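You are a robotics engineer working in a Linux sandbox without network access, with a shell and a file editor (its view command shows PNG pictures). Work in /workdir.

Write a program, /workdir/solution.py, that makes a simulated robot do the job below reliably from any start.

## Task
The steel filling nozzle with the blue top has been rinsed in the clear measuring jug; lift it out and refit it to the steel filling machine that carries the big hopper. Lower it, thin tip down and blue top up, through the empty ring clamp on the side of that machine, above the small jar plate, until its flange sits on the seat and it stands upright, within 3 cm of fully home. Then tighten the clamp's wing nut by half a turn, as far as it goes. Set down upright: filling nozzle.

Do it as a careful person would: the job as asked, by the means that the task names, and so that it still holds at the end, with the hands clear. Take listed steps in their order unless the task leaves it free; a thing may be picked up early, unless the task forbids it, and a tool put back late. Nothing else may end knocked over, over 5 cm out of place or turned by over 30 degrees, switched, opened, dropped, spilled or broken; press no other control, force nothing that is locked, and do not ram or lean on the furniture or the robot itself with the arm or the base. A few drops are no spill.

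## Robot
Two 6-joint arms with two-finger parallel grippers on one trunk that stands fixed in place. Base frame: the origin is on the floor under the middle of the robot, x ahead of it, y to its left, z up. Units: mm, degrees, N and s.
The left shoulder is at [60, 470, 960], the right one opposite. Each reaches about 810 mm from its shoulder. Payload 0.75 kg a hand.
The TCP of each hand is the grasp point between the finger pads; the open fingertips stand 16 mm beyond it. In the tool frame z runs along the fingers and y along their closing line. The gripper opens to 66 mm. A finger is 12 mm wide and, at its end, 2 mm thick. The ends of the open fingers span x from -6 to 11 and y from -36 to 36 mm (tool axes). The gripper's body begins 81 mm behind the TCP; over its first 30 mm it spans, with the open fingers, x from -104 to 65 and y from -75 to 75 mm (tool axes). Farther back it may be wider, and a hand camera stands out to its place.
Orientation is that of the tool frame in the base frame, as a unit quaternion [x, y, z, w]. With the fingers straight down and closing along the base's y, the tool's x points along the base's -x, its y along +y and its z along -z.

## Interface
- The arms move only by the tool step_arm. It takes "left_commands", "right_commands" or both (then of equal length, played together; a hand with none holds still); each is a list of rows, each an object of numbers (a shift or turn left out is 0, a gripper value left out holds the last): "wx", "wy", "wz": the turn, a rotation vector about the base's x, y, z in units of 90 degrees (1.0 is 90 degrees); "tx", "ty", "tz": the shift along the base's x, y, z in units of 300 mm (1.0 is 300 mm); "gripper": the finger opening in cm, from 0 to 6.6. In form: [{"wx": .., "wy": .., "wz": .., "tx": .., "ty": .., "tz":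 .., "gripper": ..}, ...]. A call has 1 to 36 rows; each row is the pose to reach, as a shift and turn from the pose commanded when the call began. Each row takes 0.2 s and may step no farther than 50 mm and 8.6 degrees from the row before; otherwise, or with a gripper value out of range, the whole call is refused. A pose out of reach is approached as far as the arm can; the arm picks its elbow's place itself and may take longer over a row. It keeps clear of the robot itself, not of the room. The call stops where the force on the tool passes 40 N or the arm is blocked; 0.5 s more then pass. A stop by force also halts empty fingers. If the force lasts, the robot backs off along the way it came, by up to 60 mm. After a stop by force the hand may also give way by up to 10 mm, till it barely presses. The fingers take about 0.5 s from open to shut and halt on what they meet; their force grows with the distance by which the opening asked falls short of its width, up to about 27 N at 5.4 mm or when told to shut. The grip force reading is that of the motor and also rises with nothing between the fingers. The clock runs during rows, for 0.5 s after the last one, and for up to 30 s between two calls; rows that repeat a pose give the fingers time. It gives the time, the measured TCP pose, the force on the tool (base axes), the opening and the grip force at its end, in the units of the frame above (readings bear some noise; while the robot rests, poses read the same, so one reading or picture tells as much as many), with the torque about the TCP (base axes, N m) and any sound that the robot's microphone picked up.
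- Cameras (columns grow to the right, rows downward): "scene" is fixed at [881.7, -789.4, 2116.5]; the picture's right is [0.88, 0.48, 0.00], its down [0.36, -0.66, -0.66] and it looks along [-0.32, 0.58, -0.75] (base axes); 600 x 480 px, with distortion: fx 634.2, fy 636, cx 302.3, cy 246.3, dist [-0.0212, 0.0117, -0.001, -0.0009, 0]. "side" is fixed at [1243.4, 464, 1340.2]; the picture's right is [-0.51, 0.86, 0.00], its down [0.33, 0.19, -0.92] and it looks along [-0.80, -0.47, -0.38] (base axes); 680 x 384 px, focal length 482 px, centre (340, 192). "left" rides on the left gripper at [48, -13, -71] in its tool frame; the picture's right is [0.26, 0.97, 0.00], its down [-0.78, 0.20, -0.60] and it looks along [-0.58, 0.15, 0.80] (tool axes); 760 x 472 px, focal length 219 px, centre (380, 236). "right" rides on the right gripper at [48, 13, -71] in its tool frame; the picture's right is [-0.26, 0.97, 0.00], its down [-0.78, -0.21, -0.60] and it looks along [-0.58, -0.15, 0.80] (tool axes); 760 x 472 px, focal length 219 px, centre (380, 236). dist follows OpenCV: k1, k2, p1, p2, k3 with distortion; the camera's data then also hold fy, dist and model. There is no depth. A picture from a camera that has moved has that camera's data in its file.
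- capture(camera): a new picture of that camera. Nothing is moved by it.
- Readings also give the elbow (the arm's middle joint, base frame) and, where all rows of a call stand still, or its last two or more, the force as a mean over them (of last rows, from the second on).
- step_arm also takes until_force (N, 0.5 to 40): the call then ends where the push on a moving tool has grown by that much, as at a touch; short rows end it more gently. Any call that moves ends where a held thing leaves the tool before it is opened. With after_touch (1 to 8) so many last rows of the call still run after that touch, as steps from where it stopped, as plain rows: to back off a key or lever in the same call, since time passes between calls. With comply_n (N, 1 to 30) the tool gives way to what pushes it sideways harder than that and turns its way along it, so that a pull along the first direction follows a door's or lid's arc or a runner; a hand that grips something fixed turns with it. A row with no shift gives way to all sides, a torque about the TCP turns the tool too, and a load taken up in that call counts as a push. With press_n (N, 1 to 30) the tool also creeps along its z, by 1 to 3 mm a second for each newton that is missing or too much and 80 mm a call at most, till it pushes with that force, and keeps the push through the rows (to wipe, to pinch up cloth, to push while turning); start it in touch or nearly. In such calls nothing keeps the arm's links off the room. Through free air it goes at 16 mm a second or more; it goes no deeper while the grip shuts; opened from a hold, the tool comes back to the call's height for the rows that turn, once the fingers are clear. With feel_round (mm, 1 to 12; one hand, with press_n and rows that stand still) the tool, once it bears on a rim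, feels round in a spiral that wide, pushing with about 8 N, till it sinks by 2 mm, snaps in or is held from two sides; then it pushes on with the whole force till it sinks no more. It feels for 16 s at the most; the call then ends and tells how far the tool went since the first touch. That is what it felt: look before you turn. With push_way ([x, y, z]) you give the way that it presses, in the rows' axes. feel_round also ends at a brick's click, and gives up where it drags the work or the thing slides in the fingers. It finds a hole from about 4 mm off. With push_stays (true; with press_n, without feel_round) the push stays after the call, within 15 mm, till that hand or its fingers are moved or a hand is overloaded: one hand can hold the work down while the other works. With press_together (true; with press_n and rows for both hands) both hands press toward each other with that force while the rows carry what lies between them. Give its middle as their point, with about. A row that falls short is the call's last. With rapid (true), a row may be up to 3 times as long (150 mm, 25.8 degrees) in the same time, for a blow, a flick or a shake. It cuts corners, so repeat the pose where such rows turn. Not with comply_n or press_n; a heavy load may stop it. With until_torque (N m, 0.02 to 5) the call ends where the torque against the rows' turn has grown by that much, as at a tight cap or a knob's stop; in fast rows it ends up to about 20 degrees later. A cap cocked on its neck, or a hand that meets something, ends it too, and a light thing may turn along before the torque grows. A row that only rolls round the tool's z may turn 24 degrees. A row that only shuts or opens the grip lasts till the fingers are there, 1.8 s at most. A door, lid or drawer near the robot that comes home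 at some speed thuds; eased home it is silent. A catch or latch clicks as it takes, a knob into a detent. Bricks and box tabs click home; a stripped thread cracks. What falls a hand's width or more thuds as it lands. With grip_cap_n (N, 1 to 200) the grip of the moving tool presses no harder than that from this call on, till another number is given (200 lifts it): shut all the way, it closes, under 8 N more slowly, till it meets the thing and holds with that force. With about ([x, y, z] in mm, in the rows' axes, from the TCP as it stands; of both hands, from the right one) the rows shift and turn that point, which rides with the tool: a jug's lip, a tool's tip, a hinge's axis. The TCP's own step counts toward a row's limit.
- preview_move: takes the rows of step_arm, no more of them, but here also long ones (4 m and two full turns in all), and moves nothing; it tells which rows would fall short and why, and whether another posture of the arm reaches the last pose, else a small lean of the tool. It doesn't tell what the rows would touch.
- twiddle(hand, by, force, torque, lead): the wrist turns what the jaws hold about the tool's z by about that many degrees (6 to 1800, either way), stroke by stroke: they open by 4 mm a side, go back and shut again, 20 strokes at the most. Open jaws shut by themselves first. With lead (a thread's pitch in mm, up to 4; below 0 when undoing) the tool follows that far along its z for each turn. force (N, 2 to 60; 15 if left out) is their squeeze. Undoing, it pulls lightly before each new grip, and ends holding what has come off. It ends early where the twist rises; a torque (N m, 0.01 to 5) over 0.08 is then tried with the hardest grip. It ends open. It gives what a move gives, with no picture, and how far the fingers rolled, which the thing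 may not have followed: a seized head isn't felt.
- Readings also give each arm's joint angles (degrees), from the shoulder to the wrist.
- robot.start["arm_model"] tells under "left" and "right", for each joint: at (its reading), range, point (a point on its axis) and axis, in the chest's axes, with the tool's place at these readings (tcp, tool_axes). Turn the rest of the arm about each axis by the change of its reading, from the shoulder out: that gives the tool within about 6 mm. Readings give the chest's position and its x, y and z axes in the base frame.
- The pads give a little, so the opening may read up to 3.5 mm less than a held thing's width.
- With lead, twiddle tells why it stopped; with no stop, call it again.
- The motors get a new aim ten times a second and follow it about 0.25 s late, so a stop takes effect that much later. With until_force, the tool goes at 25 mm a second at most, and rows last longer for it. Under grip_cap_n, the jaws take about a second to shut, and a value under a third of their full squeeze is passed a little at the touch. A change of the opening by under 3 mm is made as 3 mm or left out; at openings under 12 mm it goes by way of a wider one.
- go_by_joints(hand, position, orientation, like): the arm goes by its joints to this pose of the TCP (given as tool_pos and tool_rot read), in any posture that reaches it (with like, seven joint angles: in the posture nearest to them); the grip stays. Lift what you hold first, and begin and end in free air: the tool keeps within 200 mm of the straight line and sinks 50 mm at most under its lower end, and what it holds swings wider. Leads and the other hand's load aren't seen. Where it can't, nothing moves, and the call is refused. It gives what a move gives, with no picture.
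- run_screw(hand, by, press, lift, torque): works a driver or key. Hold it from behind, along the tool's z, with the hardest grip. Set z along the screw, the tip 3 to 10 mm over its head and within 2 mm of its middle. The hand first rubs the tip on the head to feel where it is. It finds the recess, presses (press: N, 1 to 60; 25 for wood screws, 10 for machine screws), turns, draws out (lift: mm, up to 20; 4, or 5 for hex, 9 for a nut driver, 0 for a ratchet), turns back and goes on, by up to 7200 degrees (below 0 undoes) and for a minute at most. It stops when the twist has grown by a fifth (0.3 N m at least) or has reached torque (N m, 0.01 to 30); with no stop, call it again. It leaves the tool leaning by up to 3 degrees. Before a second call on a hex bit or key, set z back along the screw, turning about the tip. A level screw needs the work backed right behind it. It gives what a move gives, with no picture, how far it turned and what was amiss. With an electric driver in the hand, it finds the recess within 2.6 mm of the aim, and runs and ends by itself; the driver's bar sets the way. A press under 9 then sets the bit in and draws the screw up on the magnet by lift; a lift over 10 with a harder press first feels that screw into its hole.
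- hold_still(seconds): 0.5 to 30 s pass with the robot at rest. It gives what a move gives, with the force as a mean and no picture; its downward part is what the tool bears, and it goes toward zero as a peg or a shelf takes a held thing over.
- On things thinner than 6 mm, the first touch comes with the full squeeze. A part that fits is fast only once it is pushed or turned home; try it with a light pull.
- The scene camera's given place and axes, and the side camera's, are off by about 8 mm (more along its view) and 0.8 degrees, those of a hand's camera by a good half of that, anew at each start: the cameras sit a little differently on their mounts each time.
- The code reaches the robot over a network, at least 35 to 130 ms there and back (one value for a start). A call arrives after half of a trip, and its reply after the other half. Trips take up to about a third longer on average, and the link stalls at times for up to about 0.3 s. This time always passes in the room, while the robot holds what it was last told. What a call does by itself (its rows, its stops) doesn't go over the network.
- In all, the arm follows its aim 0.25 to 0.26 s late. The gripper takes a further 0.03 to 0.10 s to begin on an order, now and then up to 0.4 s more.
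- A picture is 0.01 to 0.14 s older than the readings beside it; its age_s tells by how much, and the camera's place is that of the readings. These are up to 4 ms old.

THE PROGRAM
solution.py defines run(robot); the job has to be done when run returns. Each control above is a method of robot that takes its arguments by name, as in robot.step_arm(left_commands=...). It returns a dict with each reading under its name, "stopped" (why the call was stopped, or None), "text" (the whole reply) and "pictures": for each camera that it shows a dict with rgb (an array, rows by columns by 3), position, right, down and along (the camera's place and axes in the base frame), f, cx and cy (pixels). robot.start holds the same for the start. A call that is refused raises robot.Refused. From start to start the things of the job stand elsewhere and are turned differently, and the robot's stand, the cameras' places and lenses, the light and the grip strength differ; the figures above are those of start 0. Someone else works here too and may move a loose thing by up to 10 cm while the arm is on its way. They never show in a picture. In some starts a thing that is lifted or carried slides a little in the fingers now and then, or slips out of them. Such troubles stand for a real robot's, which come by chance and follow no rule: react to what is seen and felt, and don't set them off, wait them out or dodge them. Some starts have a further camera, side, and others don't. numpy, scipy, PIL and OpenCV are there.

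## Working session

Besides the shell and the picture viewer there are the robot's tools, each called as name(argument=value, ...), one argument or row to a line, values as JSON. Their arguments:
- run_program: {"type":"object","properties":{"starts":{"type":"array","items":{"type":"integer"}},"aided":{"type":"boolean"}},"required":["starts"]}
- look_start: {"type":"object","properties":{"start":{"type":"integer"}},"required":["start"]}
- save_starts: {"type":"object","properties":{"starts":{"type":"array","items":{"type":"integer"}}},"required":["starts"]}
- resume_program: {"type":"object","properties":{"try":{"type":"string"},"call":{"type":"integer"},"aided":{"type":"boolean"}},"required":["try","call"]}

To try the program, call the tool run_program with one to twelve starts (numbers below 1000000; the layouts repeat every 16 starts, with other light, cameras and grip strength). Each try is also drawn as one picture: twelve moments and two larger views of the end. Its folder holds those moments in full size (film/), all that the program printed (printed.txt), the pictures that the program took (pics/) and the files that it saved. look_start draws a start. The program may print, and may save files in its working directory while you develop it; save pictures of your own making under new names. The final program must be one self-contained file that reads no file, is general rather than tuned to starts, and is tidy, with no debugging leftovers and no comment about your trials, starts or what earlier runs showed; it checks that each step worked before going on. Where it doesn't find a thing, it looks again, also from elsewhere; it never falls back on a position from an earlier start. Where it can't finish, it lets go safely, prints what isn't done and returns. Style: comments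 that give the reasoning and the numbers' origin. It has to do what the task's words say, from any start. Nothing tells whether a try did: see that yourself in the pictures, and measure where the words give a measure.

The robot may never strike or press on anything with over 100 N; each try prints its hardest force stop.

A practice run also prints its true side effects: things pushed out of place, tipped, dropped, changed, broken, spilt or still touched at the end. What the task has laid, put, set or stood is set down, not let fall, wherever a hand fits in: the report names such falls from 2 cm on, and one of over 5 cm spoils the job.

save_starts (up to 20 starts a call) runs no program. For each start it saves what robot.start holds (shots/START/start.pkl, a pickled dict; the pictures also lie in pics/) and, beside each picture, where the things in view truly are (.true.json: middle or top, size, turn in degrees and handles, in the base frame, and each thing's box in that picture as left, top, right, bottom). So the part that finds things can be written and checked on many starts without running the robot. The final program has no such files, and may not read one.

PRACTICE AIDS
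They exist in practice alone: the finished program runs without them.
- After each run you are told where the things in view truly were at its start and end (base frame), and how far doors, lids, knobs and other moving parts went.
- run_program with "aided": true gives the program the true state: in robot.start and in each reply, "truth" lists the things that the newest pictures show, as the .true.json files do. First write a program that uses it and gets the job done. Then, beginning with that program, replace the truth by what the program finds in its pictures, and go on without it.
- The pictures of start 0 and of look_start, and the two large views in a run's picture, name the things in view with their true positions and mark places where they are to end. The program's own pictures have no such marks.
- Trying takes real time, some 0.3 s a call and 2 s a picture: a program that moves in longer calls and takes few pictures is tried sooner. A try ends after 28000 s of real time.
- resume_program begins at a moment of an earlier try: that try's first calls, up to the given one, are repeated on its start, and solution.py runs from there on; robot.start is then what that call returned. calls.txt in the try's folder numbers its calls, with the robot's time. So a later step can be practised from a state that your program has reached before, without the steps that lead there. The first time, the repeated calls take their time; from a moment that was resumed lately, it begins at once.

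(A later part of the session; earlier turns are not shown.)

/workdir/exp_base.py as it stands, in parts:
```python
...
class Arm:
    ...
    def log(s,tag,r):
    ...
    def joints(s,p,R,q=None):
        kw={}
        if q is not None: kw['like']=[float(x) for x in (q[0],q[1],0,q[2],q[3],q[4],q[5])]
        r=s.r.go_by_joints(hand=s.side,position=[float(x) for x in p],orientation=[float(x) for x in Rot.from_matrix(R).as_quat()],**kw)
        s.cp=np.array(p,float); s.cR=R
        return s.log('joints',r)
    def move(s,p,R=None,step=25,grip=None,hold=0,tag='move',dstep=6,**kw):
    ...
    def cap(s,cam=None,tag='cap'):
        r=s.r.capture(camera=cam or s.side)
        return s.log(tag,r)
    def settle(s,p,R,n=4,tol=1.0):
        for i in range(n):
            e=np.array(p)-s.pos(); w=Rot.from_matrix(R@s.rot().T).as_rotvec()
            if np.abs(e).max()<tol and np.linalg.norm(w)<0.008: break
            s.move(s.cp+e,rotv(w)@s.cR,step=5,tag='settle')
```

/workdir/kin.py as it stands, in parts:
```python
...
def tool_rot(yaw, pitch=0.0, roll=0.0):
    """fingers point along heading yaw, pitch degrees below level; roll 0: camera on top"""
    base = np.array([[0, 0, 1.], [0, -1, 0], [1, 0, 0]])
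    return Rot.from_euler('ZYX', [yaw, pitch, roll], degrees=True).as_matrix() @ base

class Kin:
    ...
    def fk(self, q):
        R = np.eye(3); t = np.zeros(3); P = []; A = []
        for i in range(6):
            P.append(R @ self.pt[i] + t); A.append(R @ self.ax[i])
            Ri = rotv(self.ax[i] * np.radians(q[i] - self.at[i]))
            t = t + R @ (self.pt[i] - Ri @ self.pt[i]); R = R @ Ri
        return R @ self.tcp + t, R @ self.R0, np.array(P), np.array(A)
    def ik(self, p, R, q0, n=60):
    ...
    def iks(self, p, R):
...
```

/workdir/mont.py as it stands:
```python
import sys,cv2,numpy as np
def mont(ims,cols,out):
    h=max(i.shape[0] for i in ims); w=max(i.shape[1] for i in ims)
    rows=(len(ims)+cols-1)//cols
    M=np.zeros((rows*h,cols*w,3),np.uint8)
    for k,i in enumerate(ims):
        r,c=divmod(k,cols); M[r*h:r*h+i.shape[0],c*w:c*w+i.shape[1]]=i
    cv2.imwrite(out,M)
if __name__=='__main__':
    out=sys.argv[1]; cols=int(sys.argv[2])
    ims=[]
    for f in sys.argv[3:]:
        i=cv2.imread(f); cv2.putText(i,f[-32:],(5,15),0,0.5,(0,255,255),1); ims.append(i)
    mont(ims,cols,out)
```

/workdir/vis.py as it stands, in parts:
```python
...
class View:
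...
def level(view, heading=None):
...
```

View /workdir/v/a.png

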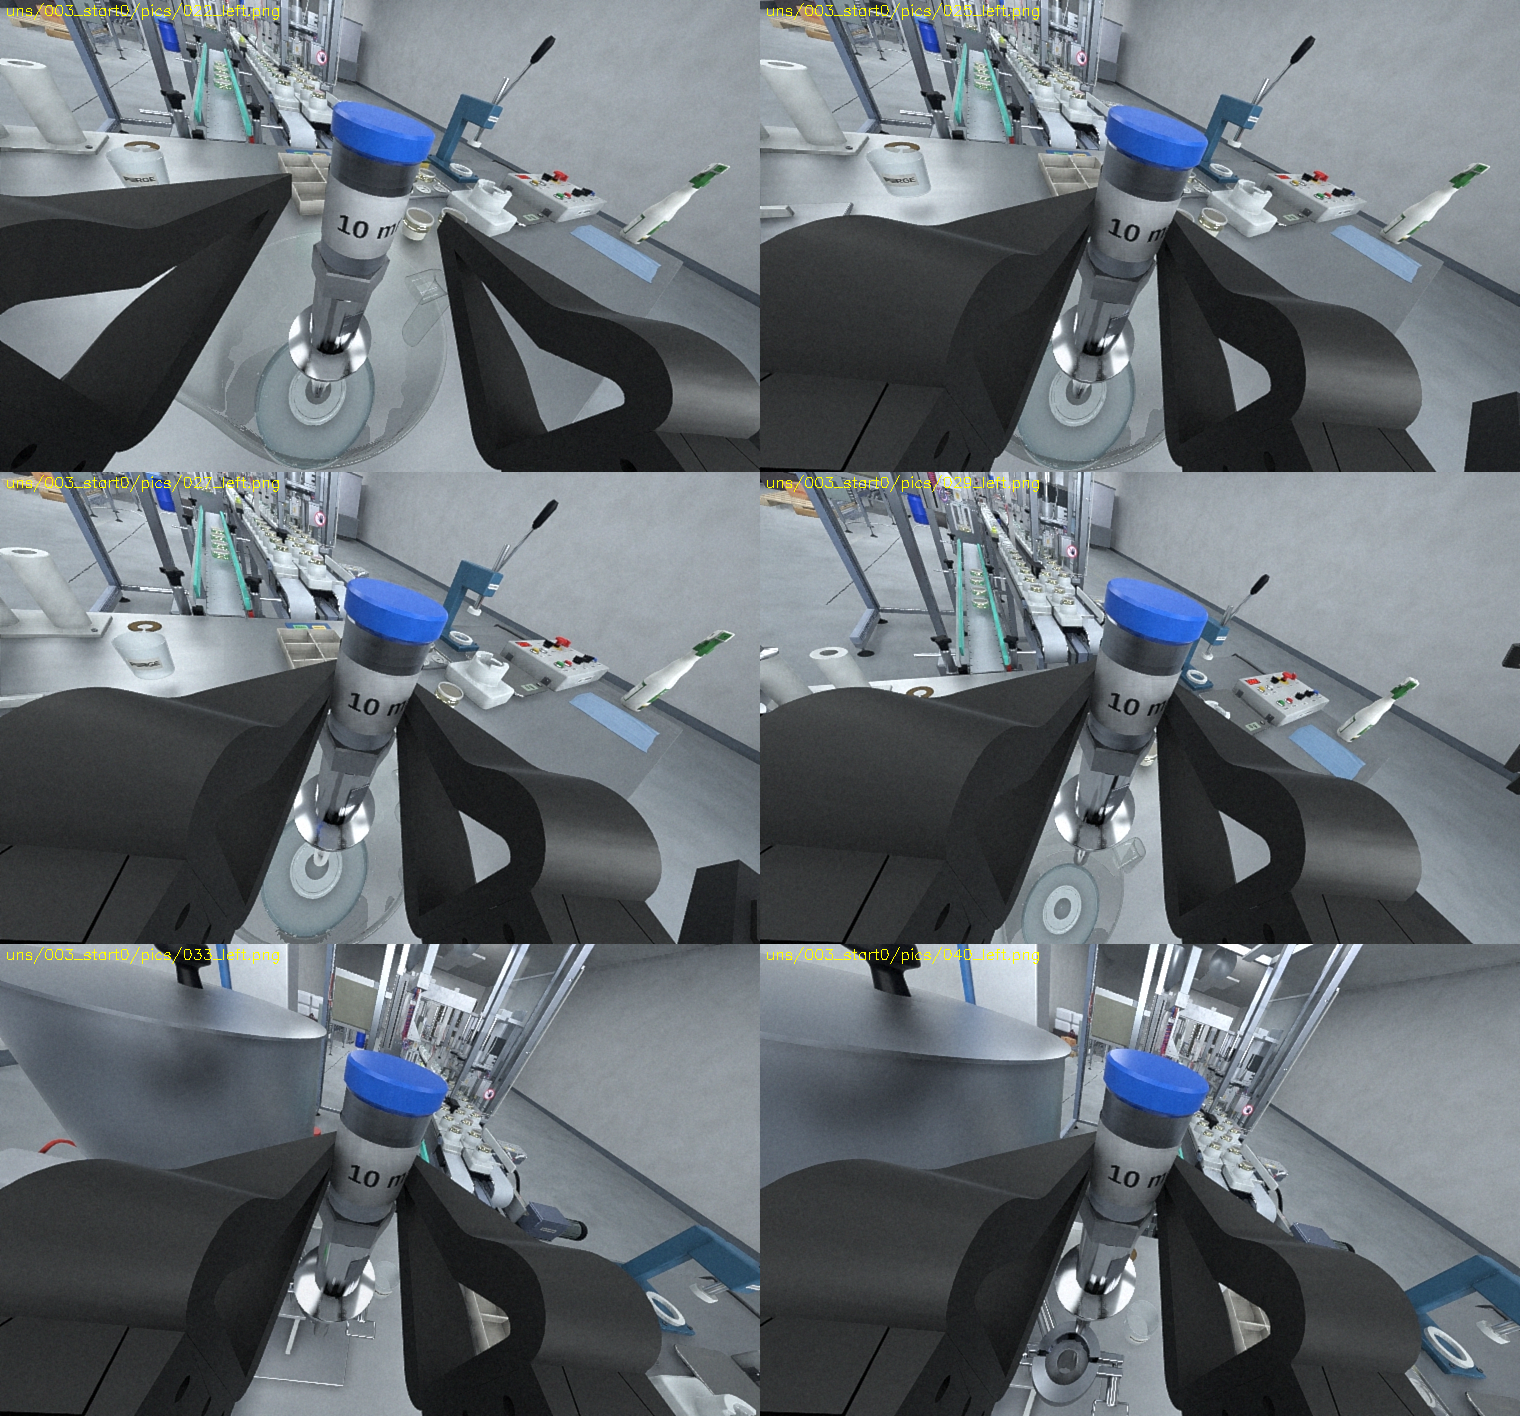

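```bash
cd /workdir; cat > t5.py <<'E'
import pickle,sys,time
from vis import *
from kin import *
np.set_printoptions(precision=1,suppress=True,linewidth=200)
run=sys.argv[1]; side=sys.argv[2]
s=run.split('start')[1].split('_')[0]
st=pickle.load(open(f'shots/{int(s)%16}/start.pkl','rb')); k=Kin(st,side)
L=pickle.load(open(run+'/log.pkl','rb'))
qp=None
for tag,r,cp,cR in L:
    if side+'_tool_pos' in r:
        q=np.array(r[side+'_joint angles'])[Kin.IDX]
        qc,e=k.ik(cp,cR,q)
        p,R,P,A=k.fk(q)
        J=np.r_[np.cross(A,p-P).T/1000,A.T]
        tau=J.T@np.r_[r[side+'_wrist_force'],r[side+'_ft_torque']]
        print(tag,'q',q,'dq',q-qp if qp is not None else '','lag',qc-q,'tau',np.round(tau,1),'fkerr',p-r[side+'_tool_pos'],'ike %.0f'%e)
        qp=q
    for cam,pp in r.get('pictures',{}).items():
        if cam==side and len(sys.argv)>3:
            v=View(pp); C,sd,cnt,_=level(v); w=Rot.from_matrix(C).as_rotvec(degrees=True)
            print('      corr',w,'tool',R.T@w,'sd',sd.max().round(2))
E
python3 t5.py runs/003_start0 left 1;  python3 t5.py runs/002_start0 left
```

```text
joints q [  63.    -7.5  120.2 -120.4   39.4  -50.6] dq  lag [ 0.2 -0.1 -0.  -0.2 -0.1 -0.2] tau [ 0.3 -2.  -2.5 -0.5  0.6  0.1] fkerr [-0.   0.   0.2] ike 0
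move q [  63.2   -7.4  120.3 -120.5   39.3  -51. ] dq [ 0.2  0.1  0.1 -0.1 -0.1 -0.4] lag [-0.  -0.2 -0.1 -0.1  0.   0.2] tau [ 0.5 -2.  -1.3 -0.3  0.6  0.1] fkerr [ 0.3 -0.1  0. ] ike 0
      corr [2.7 0.7 0. ] tool [ 0.1 -1.9  2. ] sd 0.13
move q [  63.2   -7.4  120.4 -120.5   39.3  -50.9] dq [0.  0.  0.1 0.  0.  0.1] lag [-0.  -0.2 -0.2 -0.1  0.   0.1] tau [ 0.  -2.1 -1.6 -0.3  0.5  0. ] fkerr [ 0.1  0.1 -0.3] ike 0
      corr [2.6 0.7 0.1] tool [ 0.1 -1.9  1.9] sd 0.14
move q [  63.2   -7.4  120.4 -120.5   39.3  -50.8] dq [0.  0.  0.  0.  0.  0.1] lag [-0.  -0.2 -0.2 -0.1  0.  -0. ] tau [-0.3 -2.1 -1.2 -0.2  0.7 -0. ] fkerr [ 0.4  0.2 -0. ] ike 0
      corr [2.5 0.6 0.2] tool [ 0.3 -1.8  1.8] sd 0.14
move q [  63.2   -7.4  120.4 -120.5   39.2  -50.8] dq [ 0.   0.   0.   0.  -0.1  0. ] lag [-0.  -0.2 -0.2 -0.1  0.1 -0. ] tau [-0.7 -1.4 -0.2 -0.   0.7 -0.1] fkerr [ 0.2 -0.1  0.1] ike 0
      corr [2.4 0.7 0.1] tool [ 0.2 -1.8  1.7] sd 0.15
move q [  63.2   -7.4  120.4 -120.5   39.2  -50.8] dq [0. 0. 0. 0. 0. 0.] lag [-0.  -0.2 -0.2 -0.1  0.1 -0. ] tau [-0.5 -1.3 -0.3 -0.1  0.6 -0.1] fkerr [ 0.  -0.2  0.4] ike 0
      corr [2.5 0.7 0.2] tool [ 0.3 -1.9  1.8] sd 0.13
move q [  61.1    5.6  125.8 -137.6   49.4  -28.4] dq [ -2.1  13.    5.4 -17.1  10.2  22.4] lag [ 0.1 -0.1  0.  -0.1  0.6 -0.2] tau [ 0.9 -2.9 -3.  -0.8  0.6  0. ] fkerr [-0.4  0.1  0.1] ike 0
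move q [  56.4   13.9  114.8 -141.    44.7  -27.9] dq [ -4.7   8.3 -11.   -3.4  -4.7   0.5] lag [-0.1 -0.4 -0.8 -0.1 -0.  -0.2] tau [ 0.  -1.8  1.6  0.5  0.8  0.1] fkerr [ 0.1  0.  -0.8] ike 0
settle q [  56.3   14.2  114.1 -141.6   44.9  -27.4] dq [-0.1  0.3 -0.7 -0.6  0.2  0.5] lag [ 0.  -0.3 -0.7 -0.1  0.5 -0.2] tau [-1.  -2.5  1.3  0.6  0.7  0.1] fkerr [-0.  -0.3  0.3] ike 0
settle q [  56.4   14.2  114.1 -141.2   45.5  -27.6] dq [ 0.1  0.   0.   0.4  0.6 -0.2] lag [ 0.  -0.3 -0.6 -0.4  0.4 -0. ] tau [-1.7 -2.2  1.   0.5  0.7 -0. ] fkerr [-0.1 -0.1  0.3] ike 0
      corr [2.4 0.6 0.7] tool [ 0.8 -1.7  1.8] sd 0.21
move q [  54.    19.7  105.4 -142.1   41.9  -28.2] dq [-2.4  5.5 -8.7 -0.9 -3.6 -0.6] lag [-0.1 -0.3 -0.7 -0.5  0.2 -0. ] tau [-0.6 -2.3  1.5  0.6  1.   0.1] fkerr [ 0.2 -0.  -0.8] ike 0
settle q [  53.8   19.7  105.2 -142.7   41.4  -28.2] dq [-0.2  0.  -0.2 -0.6 -0.5  0. ] lag [-0.1 -0.3 -0.5 -0.4  0.2  0.2] tau [-0.5 -1.8  1.   0.4  0.9  0. ] fkerr [-0.1 -0.1  0.6] ike 0
      corr [2.5 0.8 0.6] tool [ 0.7 -1.9  1.8] sd 0.2
move q [  53.7   19.8  105.2 -142.8   41.3  -28.2] dq [-0.1  0.1  0.  -0.1 -0.1  0. ] lag [ 0.  -0.3 -0.5 -0.3  0.3  0.2] tau [-0.  -2.1  0.5  0.2  0.6  0.1] fkerr [ 0.1  0.3 -0.8] ike 0
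      corr [2.4 0.7 0.8] tool [ 0.8 -1.8  1.7] sd 0.2
move q [  53.7   17.2  100.9 -134.1   33.9  -38.9] dq [  0.   -2.6  -4.3   8.7  -7.4 -10.7] lag [ 0.  -3.2 -0.9 -0.4  0.1  0. ] tau [ 0.1  8.   5.5  0.8 -1.9 -0.1] fkerr [ 0.2  0.1 -0.1] ike 0
      corr [2.2 0.7 0.3] tool [ 0.4 -1.7  1.5] sd 0.17
move q [ 53.7  11.8  79.1 -85.5  23.7 -93.5] dq [  0.   -5.4 -21.8  48.6 -10.2 -54.6] lag [ 0.  -3.  -1.2  0.2 -0.1 -0.3] tau [ 0.4  6.2  4.5  0.7 -0.  -0.1] fkerr [-0.1 -0.2  0.1] ike 0
      corr [ 1.7  0.  -0.8] tool [-0.7 -0.9  1.5] sd 0.15
move q [  20.9   22.6   58.4  -66.    25.8 -114. ] dq [-32.8  10.8 -20.7  19.5   2.1 -20.5] lag [-0.2 -1.  -1.1 -0.  -0.1 -0.5] tau [-2.3  0.8  4.2  0.4  2.3 -0.1] fkerr [-0.1 -0.5 -0.1] ike 0
      corr [ 1.3  0.6 -1. ] tool [-0.9 -0.6  1.4] sd 0.13
move q [  19.3   46.6   15.3  -39.2   36.3 -144.9] dq [ -1.6  24.  -43.1  26.8  10.5 -30.9] lag [-0.3 -0.3 -1.7  0.7  0.  -0.7] tau [-3.  -1.  -0.1 -0.5  1.3 -0. ] fkerr [ 0.2  0.1 -0.1] ike 1
settle q [  19.1   40.1   34.3  -52.7   27.6 -128.1] dq [ -0.2  -6.5  19.  -13.5  -8.7  16.8] lag [-0.3 -1.9 -2.4  0.9  0.4 -1.9] tau [ 5.4  5.   0.3  0.7 -2.7  0.2] fkerr [ 0.1  0.5 -0.1] ike 0
settle q [  18.9   39.5   33.8  -52.6   28.1 -129.8] dq [-0.2 -0.6 -0.5  0.1  0.5 -1.7] lag [-0.2 -1.9 -4.3  2.2  0.6 -2.7] tau [ 4.2  8.7  3.5  1.  -1.2  0.1] fkerr [ 0.1  0.7 -0.2] ike 0
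settle q [  18.9   39.3   31.9  -50.9   28.2 -131. ] dq [ 0.  -0.2 -1.9  1.7  0.1 -1.2] lag [-0.  -2.  -4.1  1.4  0.8 -1.9] tau [ 2.7  8.2  3.7  0.8 -0.5 -0. ] fkerr [0.  0.5 0.6] ike 0
settle q [  18.9   38.8   32.6  -52.7   28.1 -128.9] dq [ 0.  -0.5  0.7 -1.8 -0.1  2.1] lag [ 0.1 -2.3 -3.1  1.5  0.7 -2.2] tau [ 3.9  8.7  2.6  0.9 -2.4  0. ] fkerr [ 0.3  0.2 -0.1] ike 0
      corr [ 1.4  0.3 -1.2] tool [-1.2 -0.3  1.4] sd 0.13
joints q [ 25.8   5.4  93.1  95.4 -27.7  88.8] dq  lag [-0.1 -0.1 -0.2  0.5 -0.4 -0.1] tau [ 0.8 -2.  -1.9 -0.5  0.6 -0.1] fkerr [-0.1 -0.2  0. ] ike 0
move q [ 20.6  24.9  87.4  50.  -30.5 134.8] dq [ -5.2  19.5  -5.7 -45.4  -2.8  46. ] lag [ 0.1 -0.1 -1.2  0.3 -0.6 -0.8] tau [-0.4 -2.5  1.4  0.3 -0.5  0. ] fkerr [0.2 0.4 0.3] ike 0
move q [ 18.   34.5  65.6  67.4 -22.4 114.3] dq [ -2.6   9.6 -21.8  17.4   8.1 -20.5] lag [ 0.  -0.  -1.7  1.5  0.1 -1.7] tau [-0.6 -2.5  1.3  0.2 -1.2 -0. ] fkerr [ 0.3  0.7 -0.7] ike 0
move q [ 17.9  37.6  70.8  50.5 -26.6 133.1] dq [ -0.1   3.1   5.2 -16.9  -4.2  18.8] lag [ 0.1 -0.1 -0.6  0.5 -0.5 -0.9] tau [ 0.6 -3.4 -2.8 -0.4 -0.2  0.1] fkerr [0.3 0.3 0.5] ike 0
move q [ 22.7  19.1  93.1  54.6 -31.7 130. ] dq [  4.8 -18.5  22.3   4.1  -5.1  -3.1] lag [ 0.1 -2.8  0.3  0.1 -0.2 -0.2] tau [ 0.6  3.5 -1.1 -0.4  1.3 -0. ] fkerr [-0.2 -0.1 -0.4] ike 0
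move q [ 61.4  -6.8 121.3  57.9 -37.6 128.5] dq [ 38.7 -25.9  28.2   3.3  -5.9  -1.5] lag [ 0.2 -1.7 -0.1 -0.1 -0.5  0.2] tau [ 0.4  2.9 -0.8 -0.3  1.2 -0. ] fkerr [-0.1  0.1 -0.4] ike 0
move q [ 59.7   4.4 126.4  41.  -48.2 150.3] dq [ -1.7  11.2   5.1 -16.9 -10.6  21.8] lag [-0.  -0.3  0.1  0.  -0.5 -0.3] tau [ 0.7 -2.5 -2.6 -0.6 -0.6  0. ] fkerr [-0.2 -0.1 -0.1] ike 0
move q [ 55.   12.6 115.5  37.3 -43.7 151.2] dq [ -4.7   8.2 -10.9  -3.7   4.5   0.9] lag [ 0.  -0.2 -0.9  0.3  0.1 -0.4] tau [-0.4 -2.1  1.4  0.4 -0.9  0. ] fkerr [-0.1 -0.1  0.4] ike 0
```

```bash
cd /workdir; cat > e3.py <<'E'
def sweep(a,tag):
    k=a.k
    q0,_=k.ik(a.cp,a.cR,a.q())
    amp=np.array([0.6,2.5,1.5,1.2,1.2,1.2])
    seq=list(np.linspace(0,-1,7)[1:])+list(np.linspace(-1,1,17)[1:])+list(np.linspace(1,-1,17)[1:])+[1,-1,0]
    for s in seq:
        p,R,_,_=k.fk(q0+s*amp)
        a.move(p,R,step=25,tag=tag)
def run(robot):
    np.set_printoptions(precision=1,suppress=True)
    T={t['name']:t for t in robot.start['truth']}
    n=np.array(T['wide filling nozzle']['centre']); h=np.array(T['nozzle holder']['top'])
    side='left' if h[1]>0 else 'right'
    a=Arm(robot,side); k=a.k
    az=lambda p: np.degrees(np.arctan2(*(p-k.pt[1])[1::-1]))
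    sg=1 if side=='left' else -1
    R=tool_rot(az(n)+15*sg,0,-1.8)
    n=n+9.5*R[:,1]
    p=np.r_[n[:2],1150]-120*R[:,2]
    q=min(k.iks(p,R),key=lambda q:np.abs(q-a.q()).sum())
    a.joints(p,R,q)
    print(robot.preview_move(**{side+'_commands':[dict(tz=0.1)]}))
    sweep(a,'free')
    a.move(np.r_[n[:2],1055]-100*R[:,2],R)
    a.move(np.r_[n[:2],1055]-40*R[:,2],R); a.settle(np.r_[n[:2],1050]-40*R[:,2],R)
    a.move(a.cp+40*R[:,2],step=10); a.settle(np.r_[n[:2],1050],R)
    a.move(a.cp,grip=0,hold=5)
    a.move(a.cp+[0,0,60],step=10)
    a.move(a.cp+[0,0,150],step=20)
    R=tool_rot(az(h)+15*sg,0,-1.8)
    a.move(np.r_[h[:2],1280]-50*R[:,2],R)
    sweep(a,'load')
E
cat kin.py exp_base.py e3.py > solution.py
```

```text
(no output)
```

run_program(
  starts=[0],
  aided=true,
)

```text
start 0: the program ran to its end; ended at 95 s after 96 calls; force stops 0; side effects: nozzle wide tipped; lotion jug tipped; spilled 97 ml or g; filler gasket was pushed out of place; lotion jug was pushed out of place; nozzle wide was dropped, not set down; picture: runs/004_start0/film.png
truly, at the start (base frame, mm): wide filling nozzle middle [475.0, 53.0, 968.0], turned -90.0 degrees; nozzle holder top [750.0, 320.0, 918.0], turned -90.0 degrees; clamp wing nut middle [724.0, 272.0, 1023.0], turned to 180.0 degrees (shut 0.0, open 180.0); lotion jug middle [475.0, 38.0, 920.0], turned -90.0 degrees
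truly, at the end (base frame, mm): wide filling nozzle middle [561.0, 217.0, 875.0], turned -7.0 degrees; nozzle holder top [750.0, 320.0, 918.0], turned -90.0 degrees; clamp wing nut middle [724.0, 272.0, 1023.0], turned to 180.0 degrees (shut 0.0, open 180.0); nozzle clamp middle [733.0, 310.0, 1024.0], turned to 0.0 degrees (shut 0.0, open 40.0); rear clamp half middle [767.0, 310.0, 1024.0], turned to 0.0 degrees (shut 0.0, open 40.0); hopper lid middle [850.0, 475.0, 1282.0], turned -90.0 degrees; fill button middle [675.0, 480.0, 951.0], slid to -0.0 (shut 0.0, open 3.0); purge cup middle [850.0, 210.0, 876.0], turned -90.0 degrees; lotion jug middle [554.0, 143.0, 910.0], turned -21.0 degrees; fine filling nozzle middle [1005.0, 410.0, 974.0], turned -90.0 degrees; used PTFE gasket middle [564.0, 169.0, 877.0], turned 56.0 degrees; dose dial middle [675.0, 610.0, 955.0], turned to 120.0 degrees (shut 0.0, open 120.0); open cream jar middle [645.0, 10.0, 868.0], turned -40.0 degrees
truly, parts that move: clamp wing nut turns from 0 (shut) to 180 (open) degrees: 180 at the start, 180 to 180 on the way, 180 at the end; seals drawer slides from 0 (shut) to 340 (open) mm: 0 at the start, 0 to 0 on the way, 0 at the end; nozzle clamp turns from 0 (shut) to 40 (open) degrees: 0 at the start, 0 to 0 on the way, 0 at the end; rear clamp half turns from 0 (shut) to 40 (open) degrees: 0 at the start, 0 to 0 on the way, 0 at the end; fill button slides from 0 (shut) to 3 (open) mm: -0 at the start, -0 to -0 on the way, -0 at the end; dose dial turns from 0 (shut) to 120 (open) degrees: 120 at the start, 120 to 120 on the way, 120 at the end
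3.4] pics []
load t 83.3 stop None pos [ 711.7  310.4 1152.5] err [  10.1   -6.  -121.9] [1.3 3.7 0.3] F [19.6, -7.2, -1.2] T [0.02, -0.03, 0.18] w 0.0 20.8 q [ 20.6  26.2  70.6 -95.3  23.8 -82.1] pics []
load t 84.2 stop None pos [ 710.2  311.7 1158.8] err [  10.2   -5.9 -121.2] [1.4 3.6 0.5] F [19.3, -8.9, 0.7] T [-0.05, 0.02, 0.24] w 0.0 20.9 q [ 20.6  25.6  70.8 -95.7  23.7 -82. ] pics []
load t 85.1 stop None pos [ 707.9  313.  1164.5] err [   9.6   -5.8 -121.1] [1.3 4.  0.5] F [15.5, -7.9, -1.3] T [0.03, -0.11, 0.28] w 0.0 20.9 q [ 20.5  25.   70.8 -95.   23.7 -82.9] pics []
load t 86.2 stop None pos [ 706.2  313.5 1170.7] err [   9.6   -6.6 -120.5] [1.3 4.1 0.5] F [14.9, -5.3, -0.1] T [-0.05, 0.06, 0.11] w 0.0 21.1 q [ 20.5  24.5  70.9 -95.5  23.7 -82.8] pics []
load t 87.0 stop None pos [ 705.3  314.7 1174.2] err [  10.4   -6.6 -122.5] [1.5 4.1 0.4] F [11.1, -5.5, -3.0] T [0.03, -0.06, 0.25] w 0.0 20.6 q [ 20.5  24.2  70.9 -96.   23.7 -82.7] pics []
load t 87.9 stop None pos [ 703.7  315.  1180.5] err [  10.7   -7.5 -121.8] [1.3 4.2 0.4] F [9.6, -4.6, -3.3] T [0.07, -0.05, 0.2] w 0.0 21.1 q [ 20.4  23.8  70.9 -96.5  23.7 -82.3] pics []
load t 88.7 stop None pos [ 702.4  316.4 1185.6] err [  11.2   -7.4 -122.2] [1.5 4.4 0.6] F [9.6, -4.3, -3.6] T [0.06, -0.09, 0.21] w 0.0 20.8 q [ 20.4  23.3  70.9 -96.7  23.7 -82.6] pics []
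load t 89.6 stop None pos [ 701.2  317.9 1193.6] err [  12.    -7.1 -119.7] [1.3 3.7 0.5] F [18.1, -7.4, 0.5] T [-0.03, -0.01, 0.17] w 0.0 20.7 q [ 20.3  22.8  70.9 -98.8  23.7 -80.8] pics []
load t 90.5 stop None pos [ 699.3  320.2 1198.5] err [  12.    -6.1 -120.3] [1.2 4.  0.6] F [14.2, -5.6, -1.8] T [0.05, -0.1, 0.36] w 0.0 21.2 q [ 20.1  22.3  71.  -98.3  23.5 -81.4] pics []
load t 91.3 stop None pos [ 697.4  321.1 1204.7] err [  12.1   -6.5 -119.6] [1.3 4.  0.5] F [13.8, -6.3, -2.5] T [0.05, -0.03, 0.27] w 0.0 20.5 q [ 20.1  21.8  71.1 -98.7  23.5 -81.4] pics []
load t 92.7 stop None pos [ 712.1  308.8 1134.5] err [   0.6    0.4 -100.4] [0.8 2.4 0.2] F [-14.3, 6.0, -1.1] T [0.04, 0.0, -0.16] w 0.0 21.2 q [ 20.8  26.8  71.2 -90.9  23.8 -84.5] pics []
load t 94.3 stop None pos [ 698.   321.9 1203.6] err [  12.7   -5.7 -120.7] [1.4 4.  0.4] F [16.7, -7.0, 0.8] T [-0.07, -0.02, 0.38] w 0.0 20.8 q [ 19.9  21.7  71.3 -99.5  23.1 -80.7] pics []
load t 95.3 stop None pos [ 701.1  317.4 1184.6] err [  1.1  -0.2 -95.4] [ 1.   1.9 -0. ] F [-3.6, 2.8, 0.7] T [0.06, 0.0, -0.43] w 0.0 20.9 q [ 20.2  22.8  71.5 -95.5  23.  -82.5] pics []
```

```bash
cd /workdir; cat > t6.py <<'E'
import pickle,sys,time
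from vis import *
from kin import *
from mont import mont
run=sys.argv[1]; side=sys.argv[2]
s=run.split('start')[1].split('_')[0]
st=pickle.load(open(f'shots/{int(s)%16}/start.pkl','rb')); k=Kin(st,side)
L=pickle.load(open(run+'/log.pkl','rb'))
ims=[]
for T in('free','load'):
    Q=[];C=[]
    for tag,r,cp,cR in L:
        if tag==T:
            q=np.array(r[side+'_joint angles'])[Kin.IDX]; Q.append(q); C.append(k.ik(cp,cR,q)[0])
    Q=np.array(Q);C=np.array(C); m=C[-1]
    for j in range(6):
        im=np.full((320,320,3),255,np.uint8); sc=150/max(np.abs(C[:,j]-m[j]).max(),np.abs(Q[:,j]-m[j]).max())
        pts=np.c_[160+sc*(C[:,j]-m[j]),160-sc*(Q[:,j]-m[j])].astype(int)
        cv2.line(im,(0,320),(320,0),(200,200,200))
        for i in range(len(pts)):
            col=(0,0,255) if i>37 else (255,0,0)
            if i: cv2.line(im,tuple(pts[i-1]),tuple(pts[i]),col)
            cv2.circle(im,tuple(pts[i]),2,col,-1)
        cv2.putText(im,f'{T} j{j} half {150/sc:.1f}',(5,15),0,.5,(0,0,0)); ims.append(im)
    print(T,m); print(np.round(C-Q,1)[[5,21,37,38,39]])
mont(ims,6,'v/a.png')
E
R=$(ls -d runs/* | tail -1); grep -m1 "^{" $R/printed.txt | cut -c1-900; python3 t6.py $R left
```

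```text
{'stopped': None, 'text': 'every row is in reach', 'every row is in reach': '', 'truth': [{'name': 'wide filling nozzle', 'centre': [475.0, 53.0, 968.0], 'size': [50.0, 50.0, 232.0], 'yaw': -90.0, 'tilt': 0, 'foot_top_z': [852.0, 1084.0]}, {'name': 'nozzle holder', 'top': [750.0, 320.0, 918.0], 'size': [20.0, 20.0], 'yaw': -90.0}, {'name': 'clamp wing nut', 'centre': [724.0, 272.0, 1023.0], 'handles': [[715.0, 272.0, 1023.0]], 'moves': 'turns', 'axis': [-1.0, 0.0, 0.0], 'pivot': [741.0, 272.0, 1023.0], 'now': 180.0, 'shut_open': [0.0, 180.0]}, {'name': 'lotion jug', 'centre': [475.0, 38.0, 920.0], 'size': [173.0, 120.0, 145.0], 'yaw': -90.0, 'tilt': 0, 'foot_top_z': [848.0, 993.0], 'handles': [[475.0, -42.0, 928.0]]}, {'name': 'open cream jar', 'centre': [645.0, 10.0, 868.0], 'size': [54.0, 54.0, 41.0], 'yaw': -40.0, 'tilt': 0, 'foot_top_z': [848.0, 889.0]}, {'name': 'seals drawer', 'cen
free [  63.18183438   -7.57763019  120.17938729 -120.63847532   39.31548725
  -50.83384334]
[[-0.1 -1.7 -0.8 -0.2  0.  -0. ]
 [ 0.1  0.  -0.1  0.1  0.3 -0.1]
 [-0.1 -1.8 -0.7 -0.3 -0.3  0.2]
 [ 0.1 -0.1  0.2 -0.2  0.5  0.6]
 [-0.2 -1.6 -0.7 -0.7  0.   0.4]]
load [  20.17535701   24.29987672   52.00669456  -60.84650957   26.45949223
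 -120.18158615]
[[ -0.4   0.4 -21.3  38.4   2.2 -41.7]
 [ -0.   -0.6 -16.8  30.    3.8 -33. ]
 [ -0.5   0.  -20.6  36.7   1.8 -40. ]
 [ -0.    0.  -17.7  31.3   3.9 -34.5]
 [ -0.3   0.1 -20.8  37.5   2.2 -40.7]]
```

View /workdir/v/a.png

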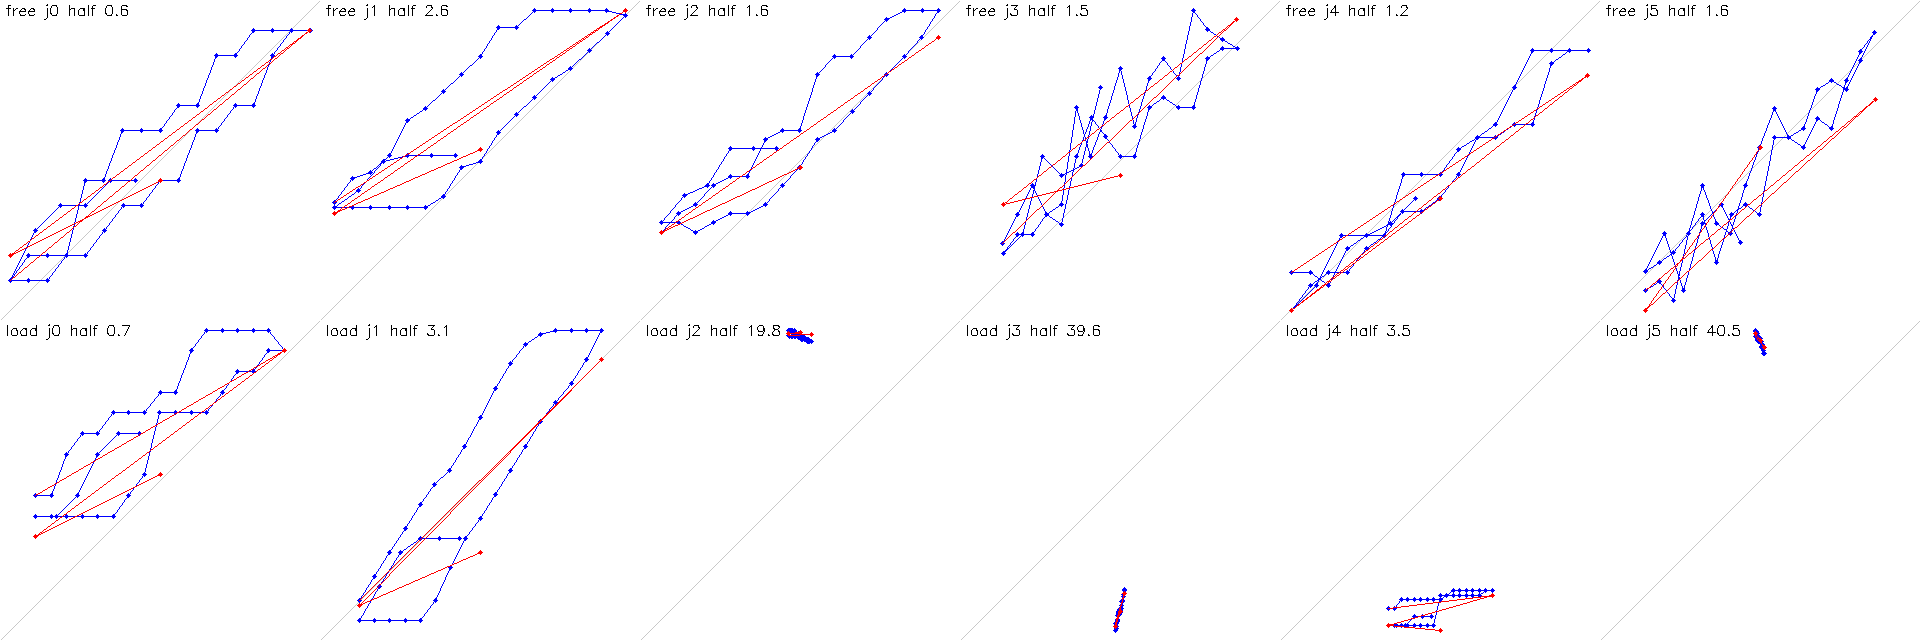

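```bash
cd /workdir; grep -E "^(move|settle)" runs/004_start0/printed.txt | cut -c1-250 | sed 's/pics.*//' ; python3 - <<'E'
import pickle
L=pickle.load(open('/workdir/runs/004_start0/log.pkl','rb'))
for tag,r,cp,cR in L:
    if tag=='move' and r['clock']>47:
        print(r['clock'],[ (t['centre'],t['tilt']) for t in r['truth'] if t['name'] in('wide filling nozzle','lotion jug')], [l for l in r['text'].split('\n') if not l.startswith(('left_','right_','chest','clock'))], [k for k in r if not k.startswith(('left_','right_','chest','clock'))])
E
```

```text
move t 41.0 stop None pos [ 382.    92.3 1052.7] err [-1.8 -2.7 -2.3] [ 0.1  0.4 -0.3] F [0.4, -2.7, 5.5] T [0.16, 0.31, -0.12] w 66.0 0.0 q [  61.6    5.8  125.6 -137.2   49.7  -28.8] 
move t 42.2 stop None pos [ 433.4   67.7 1046.4] err [-2.2  2.8 -8.6] [ 0.8  0.5 -0. ] F [-7.9, 9.2, 1.2] T [-0.19, -0.2, 0.22] w 66.0 0.1 q [  56.4   13.7  115.1 -141.3   45.   -27.8] 
settle t 43.2 stop None pos [ 436.1   63.8 1051.4] err [-1.8  1.7 -7.2] [ 0.9  0.9 -0.1] F [-7.8, 10.1, 0.6] T [-0.14, -0.31, 0.1] w 66.0 0.0 q [  56.3   14.   113.9 -141.3   44.6  -27.8] 
settle t 44.1 stop None pos [ 437.4   64.7 1051. ] err [-0.   1.6 -6.2] [0.9 0.7 0.1] F [-3.1, 6.9, 3.9] T [0.25, 0.23, -0.25] w 66.0 0.1 q [  56.3   14.4  113.8 -141.3   45.5  -27.8] 
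settle t 44.9 stop None pos [ 436.6   63.4 1051.4] err [ 0.9  0.1 -4.8] [0.4 0.6 0.1] F [1.9, -3.0, 4.4] T [0.02, 0.08, 0.03] w 66.0 0.0 q [  56.3   14.4  113.9 -141.9   45.5  -26.9] 
settle t 45.8 stop None pos [ 436.1   65.  1048.7] err [ 1.4  0.2 -6.1] [0.3 0.6 0. ] F [3.3, -2.9, 3.1] T [0.04, 0.14, -0.08] w 66.0 0.0 q [  56.3   14.4  114.3 -141.9   45.7  -26.9] 
move t 47.2 stop None pos [ 467.6   46.3 1046.8] err [-1.7  1.6 -8. ] [0.4 0.8 0.1] F [-9.0, 9.8, 0.8] T [-0.26, -0.18, 0.21] w 66.0 0.1 q [  54.    19.5  106.3 -142.8   42.   -27.6] 
settle t 48.1 stop None pos [ 469.7   44.3 1049.4] err [-2.2  1.1 -8.6] [0.4 0.7 0. ] F [-9.0, 11.4, 1.1] T [-0.14, -0.34, 0.13] w 66.0 0.1 q [  53.9   19.7  105.5 -142.8   41.5  -28. ] 
move t 50.3 stop None pos [ 470.8   44.1 1049.4] err [-1.1  0.9 -8.6] [0.6 0.7 0. ] F [-7.5, 9.8, 1.5] T [-0.04, 0.06, 0.07] w 24.7 26.8 q [  53.8   19.9  105.2 -142.7   41.5  -28.2] 
move t 52.3 stop None pos [ 474.4   39.9 1085.1] err [  2.5  -3.3 -32.9] [2.5 2.  0.3] F [-1.1, 0.4, -11.2] T [-0.13, -0.41, 0.19] w 23.5 26.9 q [  53.8   16.6  100.9 -134.1   34.1  -39.1] 
move t 54.3 stop stopped in row 5 (left hand): the held thing left the tool; the commanded pose is now the measured one pos [ 475.    38.3 1165.8] err [   3.1   -4.9 -102.2] [2.2 1.5 0.2] F [0.5, -0.6, 2.2] T [-0.02, 0.09, -0.09] w 0.0 20.9 q [  53.8
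move t 58.1 stop None pos [ 701.   315.1 1179.5] err [   0.9   -2.5 -100.5] [ 0.8  2.4 -0. ] F [-17.6, 3.9, -2.0] T [0.08, -0.09, 0.36] w 0.0 20.7 q [ 20.4  23.1  71.7 -95.2  23.3 -82.5] 
47.2 [([475.0, 53.0, 968.0], 0), ([475.0, 38.0, 920.0], 0)] ["left joints allow a turn about the tool's z of: [140.0, -200.0]"] ['stopped', 'text', "left joints allow a turn about the tool's z of", 'truth', 'pictures']
50.3 [([474.0, 51.0, 968.0], 1), ([475.0, 38.0, 920.0], 0)] ["left joints allow a turn about the tool's z of: [140.0, -200.0]"] ['stopped', 'text', "left joints allow a turn about the tool's z of", 'truth', 'pictures']
52.3 [([470.0, 50.0, 968.0], 3), ([475.0, 38.0, 920.0], 0)] ["left joints allow a turn about the tool's z of: [130.0, -210.0]"] ['stopped', 'text', "left joints allow a turn about the tool's z of", 'truth', 'pictures']
54.3 [([548.0, 216.0, 875.0], 97), ([542.0, 147.0, 913.0], 86)] ["left joints allow a turn about the tool's z of: [110.0, -230.0]", 'stopped in row 5 (left hand): the held thing left the tool; the commanded pose is now the measured one'] ['stopped', 'text', "left joints allow a turn about the tool's z of", 'stopped in row 5 (left hand)', 'truth', 'pictures']
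58.1 [([561.0, 217.0, 875.0], 96), ([554.0, 143.0, 910.0], 86)] ["left joints allow a turn about the tool's z of: [90.0, -260.0]"] ['stopped', 'text', "left joints allow a turn about the tool's z of", 'truth', 'pictures']
```

View /workdir/runs/004_start0/film.png

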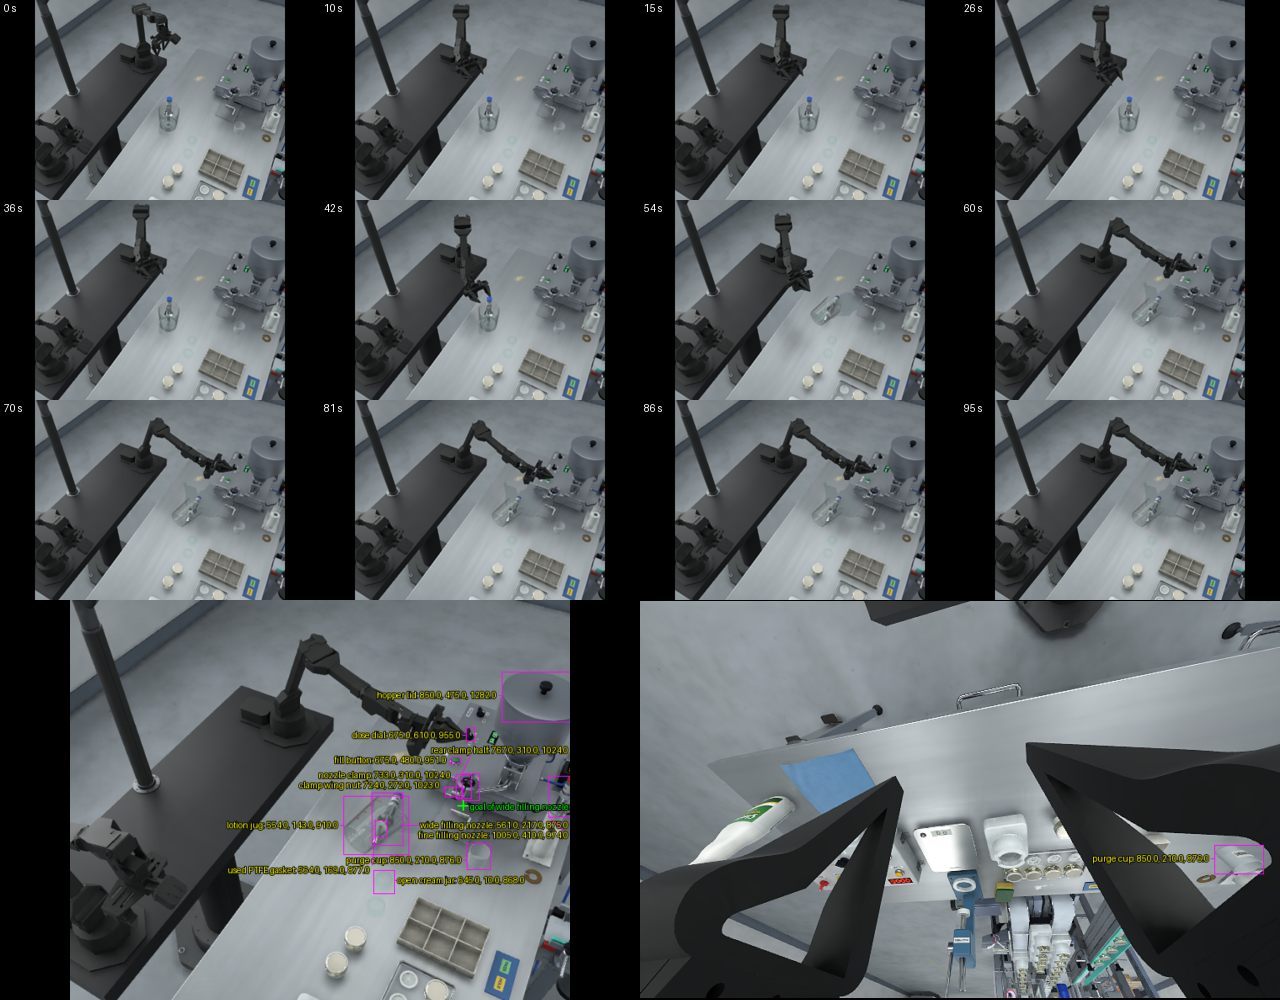

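```bash
cd /workdir; sed -n 48,56p runs/004_start0/calls.txt; cat > e4.py <<'E'
def run(robot):
    np.set_printoptions(precision=1,suppress=True)
    a=Arm(robot,'left')
    def show():
        print('    ',[ (t['centre'],t['tilt']) for t in a.last['truth'] if t['name'] in('wide filling nozzle',)])
    for i in range(14):
        a.move(a.cp+[0,0,8],step=10); show()
        if i%3==0: a.cap()
E
cat kin.py exp_base.py e4.py > solution.py
```

```text
48 44.9 s step_arm
49 45.8 s step_arm
50 47.2 s step_arm
51 48.1 s step_arm
52 50.3 s step_arm
53 52.3 s step_arm
54 54.3 s step_arm
55 58.1 s step_arm
56 59.0 s step_arm
```

resume_program(
  try="004_start0",
  call=52,
  aided=true,
)

```text
start 0: the program ran to its end; ended at 63 s after 19 calls; force stops 0; side effects: none; picture: runs/005_start0/film.png
truly, at the start (base frame, mm): wide filling nozzle middle [475.0, 53.0, 968.0], turned -90.0 degrees; nozzle holder top [750.0, 320.0, 918.0], turned -90.0 degrees; clamp wing nut middle [724.0, 272.0, 1023.0], turned to 180.0 degrees (shut 0.0, open 180.0); lotion jug middle [475.0, 38.0, 920.0], turned -90.0 degrees
truly, at the end (base frame, mm): wide filling nozzle middle [467.0, 37.0, 957.0], turned -95.0 degrees; nozzle holder top [750.0, 320.0, 918.0], turned -90.0 degrees; clamp wing nut middle [724.0, 272.0, 1023.0], turned to 180.0 degrees (shut 0.0, open 180.0); lotion jug middle [476.0, 42.0, 920.0], turned -90.0 degrees; open cream jar middle [645.0, 10.0, 868.0], turned -40.0 degrees; open cream jar middle [660.0, -75.0, 868.0], turned -15.0 degrees; jar cap middle [655.0, -190.0, 886.0], turned -90.0 degrees; nozzle clamp middle [733.0, 310.0, 1024.0], turned to 0.0 degrees (shut 0.0, open 40.0); filled cream jar middle [655.0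, -190.0, 868.0], turned -90.0 degrees; seals drawer middle [502.0, 130.0, 738.0], slid to 0.0 (shut 0.0, open 340.0); rear clamp half middle [767.0, 310.0, 1024.0], turned to 0.0 degrees (shut 0.0, open 40.0); jar cap middle [645.0, -275.0, 886.0], turned -50.0 degrees; filled cream jar middle [645.0, -275.0, 868.0], turned -50.0 degrees
truly, parts that move: clamp wing nut turns from 0 (shut) to 180 (open) degrees: 180 at the start, 180 to 180 on the way, 180 at the end; seals drawer slides from 0 (shut) to 340 (open) mm: 0 at the start, 0 to 0 on the way, 0 at the end; nozzle clamp turns from 0 (shut) to 40 (open) degrees: 0 at the start, 0 to 0 on the way, 0 at the end; rear clamp half turns from 0 (shut) to 40 (open) degrees: 0 at the start, 0 to 0 on the way, 0 at the end
-133.7   33.7  -39.3] pics []
     [([473.0, 51.0, 973.0], 2)]
move t 58.6 stop None pos [ 474.1   40.  1100.4] err [  3.5  -3.9 -21. ] [1.6 1.  0.2] F [-1.9, 0.6, -8.3] T [-0.11, -0.27, 0.18] w 26.2 0.3 q [  53.8   15.4   99.7 -132.    32.8  -41.6] pics []
     [([473.0, 52.0, 968.0], 3)]
move t 59.6 stop stopped in row 1 (left hand): the held thing left the tool; the commanded pose is now the measured one pos [ 474.    40.1 1102.5] err [  3.4  -3.8 -26.9] [1.7 0.9 0.2] F [2.7, -2.9, 1.3] T [0.11, 0.25, -0.2] w 0.0 20.6 q [  53.8   15.3   99.5 -131.8   32.7  -42. ] pics []
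     [([466.0, 37.0, 957.0], 29)]
cap t None stop None pos [ 474.    40.1 1102.5] err [  3.4  -3.8 -26.9] [1.7 0.9 0.2] F [2.7, -2.9, 1.3] T [0.11, 0.25, -0.2] w 0.0 20.6 q [  53.8   15.3   99.5 -131.8   32.7  -42. ] pics ['left']
      {'name': 'wide filling nozzle', 'centre': [467.0, 37.0, 957.0], 'yaw': -94.0, 'tilt': 29, 'foot_top_z': [841.0, 1074.0]}
      {'name': 'clamp wing nut', 'centre': [724.0, 272.0, 1023.0], 'now': 180.0}
      {'name': 'nozzle clamp', 'centre': [733.0, 310.0, 1024.0], 'now': 0.0}
move t 60.6 stop None pos [ 474.7   40.7 1101.1] err [  4.1  -3.2 -36.3] [2.2 1.3 0.5] F [-2.9, 4.0, -5.9] T [-0.11, -0.26, 0.19] w 0.0 21.3 q [  53.8   15.3   99.4 -130.5   32.4  -43.5] pics []
     [([467.0, 37.0, 957.0], 29)]
move t 61.4 stop None pos [ 475.7   38.7 1104. ] err [  5.1  -5.2 -41.4] [2.6 1.6 0.3] F [-0.4, 1.4, -8.3] T [-0.07, -0.27, 0.23] w 0.0 20.6 q [  53.8   15.3   98.4 -128.8   31.3  -45.6] pics []
     [([467.0, 37.0, 957.0], 29)]
move t 62.3 stop None pos [ 475.9   38.8 1109.3] err [  5.3  -5.1 -44.1] [2.9 1.7 0.4] F [-0.6, -0.5, -9.1] T [-0.11, -0.29, 0.22] w 0.0 20.8 q [  53.8   14.8   97.8 -127.    30.5  -47.7] pics []
     [([467.0, 37.0, 957.0], 29)]
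cap t None stop None pos [ 475.9   38.8 1109.3] err [  5.3  -5.1 -44.1] [2.9 1.7 0.4] F [-0.6, -0.5, -9.1] T [-0.11, -0.29, 0.22] w 0.0 20.8 q [  53.8   14.8   97.8 -127.    30.5  -47.7] pics ['left']
      {'name': 'wide filling nozzle', 'centre': [467.0, 37.0, 957.0], 'yaw': -95.0, 'tilt': 29, 'foot_top_z': [841.0, 1074.0]}
      {'name': 'clamp wing nut', 'centre': [724.0, 272.0, 1023.0], 'now': 180.0}
      {'name': 'nozzle clamp', 'centre': [733.0, 310.0, 1024.0], 'now': 0.0}
move t 63.3 stop None pos [ 476.4   37.8 1117.7] err [  5.8  -6.1 -43.7] [2.8 1.7 0.3] F [-1.3, -1.1, -9.6] T [-0.09, -0.23, 0.2] w 0.0 20.8 q [  53.8   14.4   96.7 -124.9   29.6  -50.1] pics []
     [([467.0, 37.0, 957.0], 29)]
```

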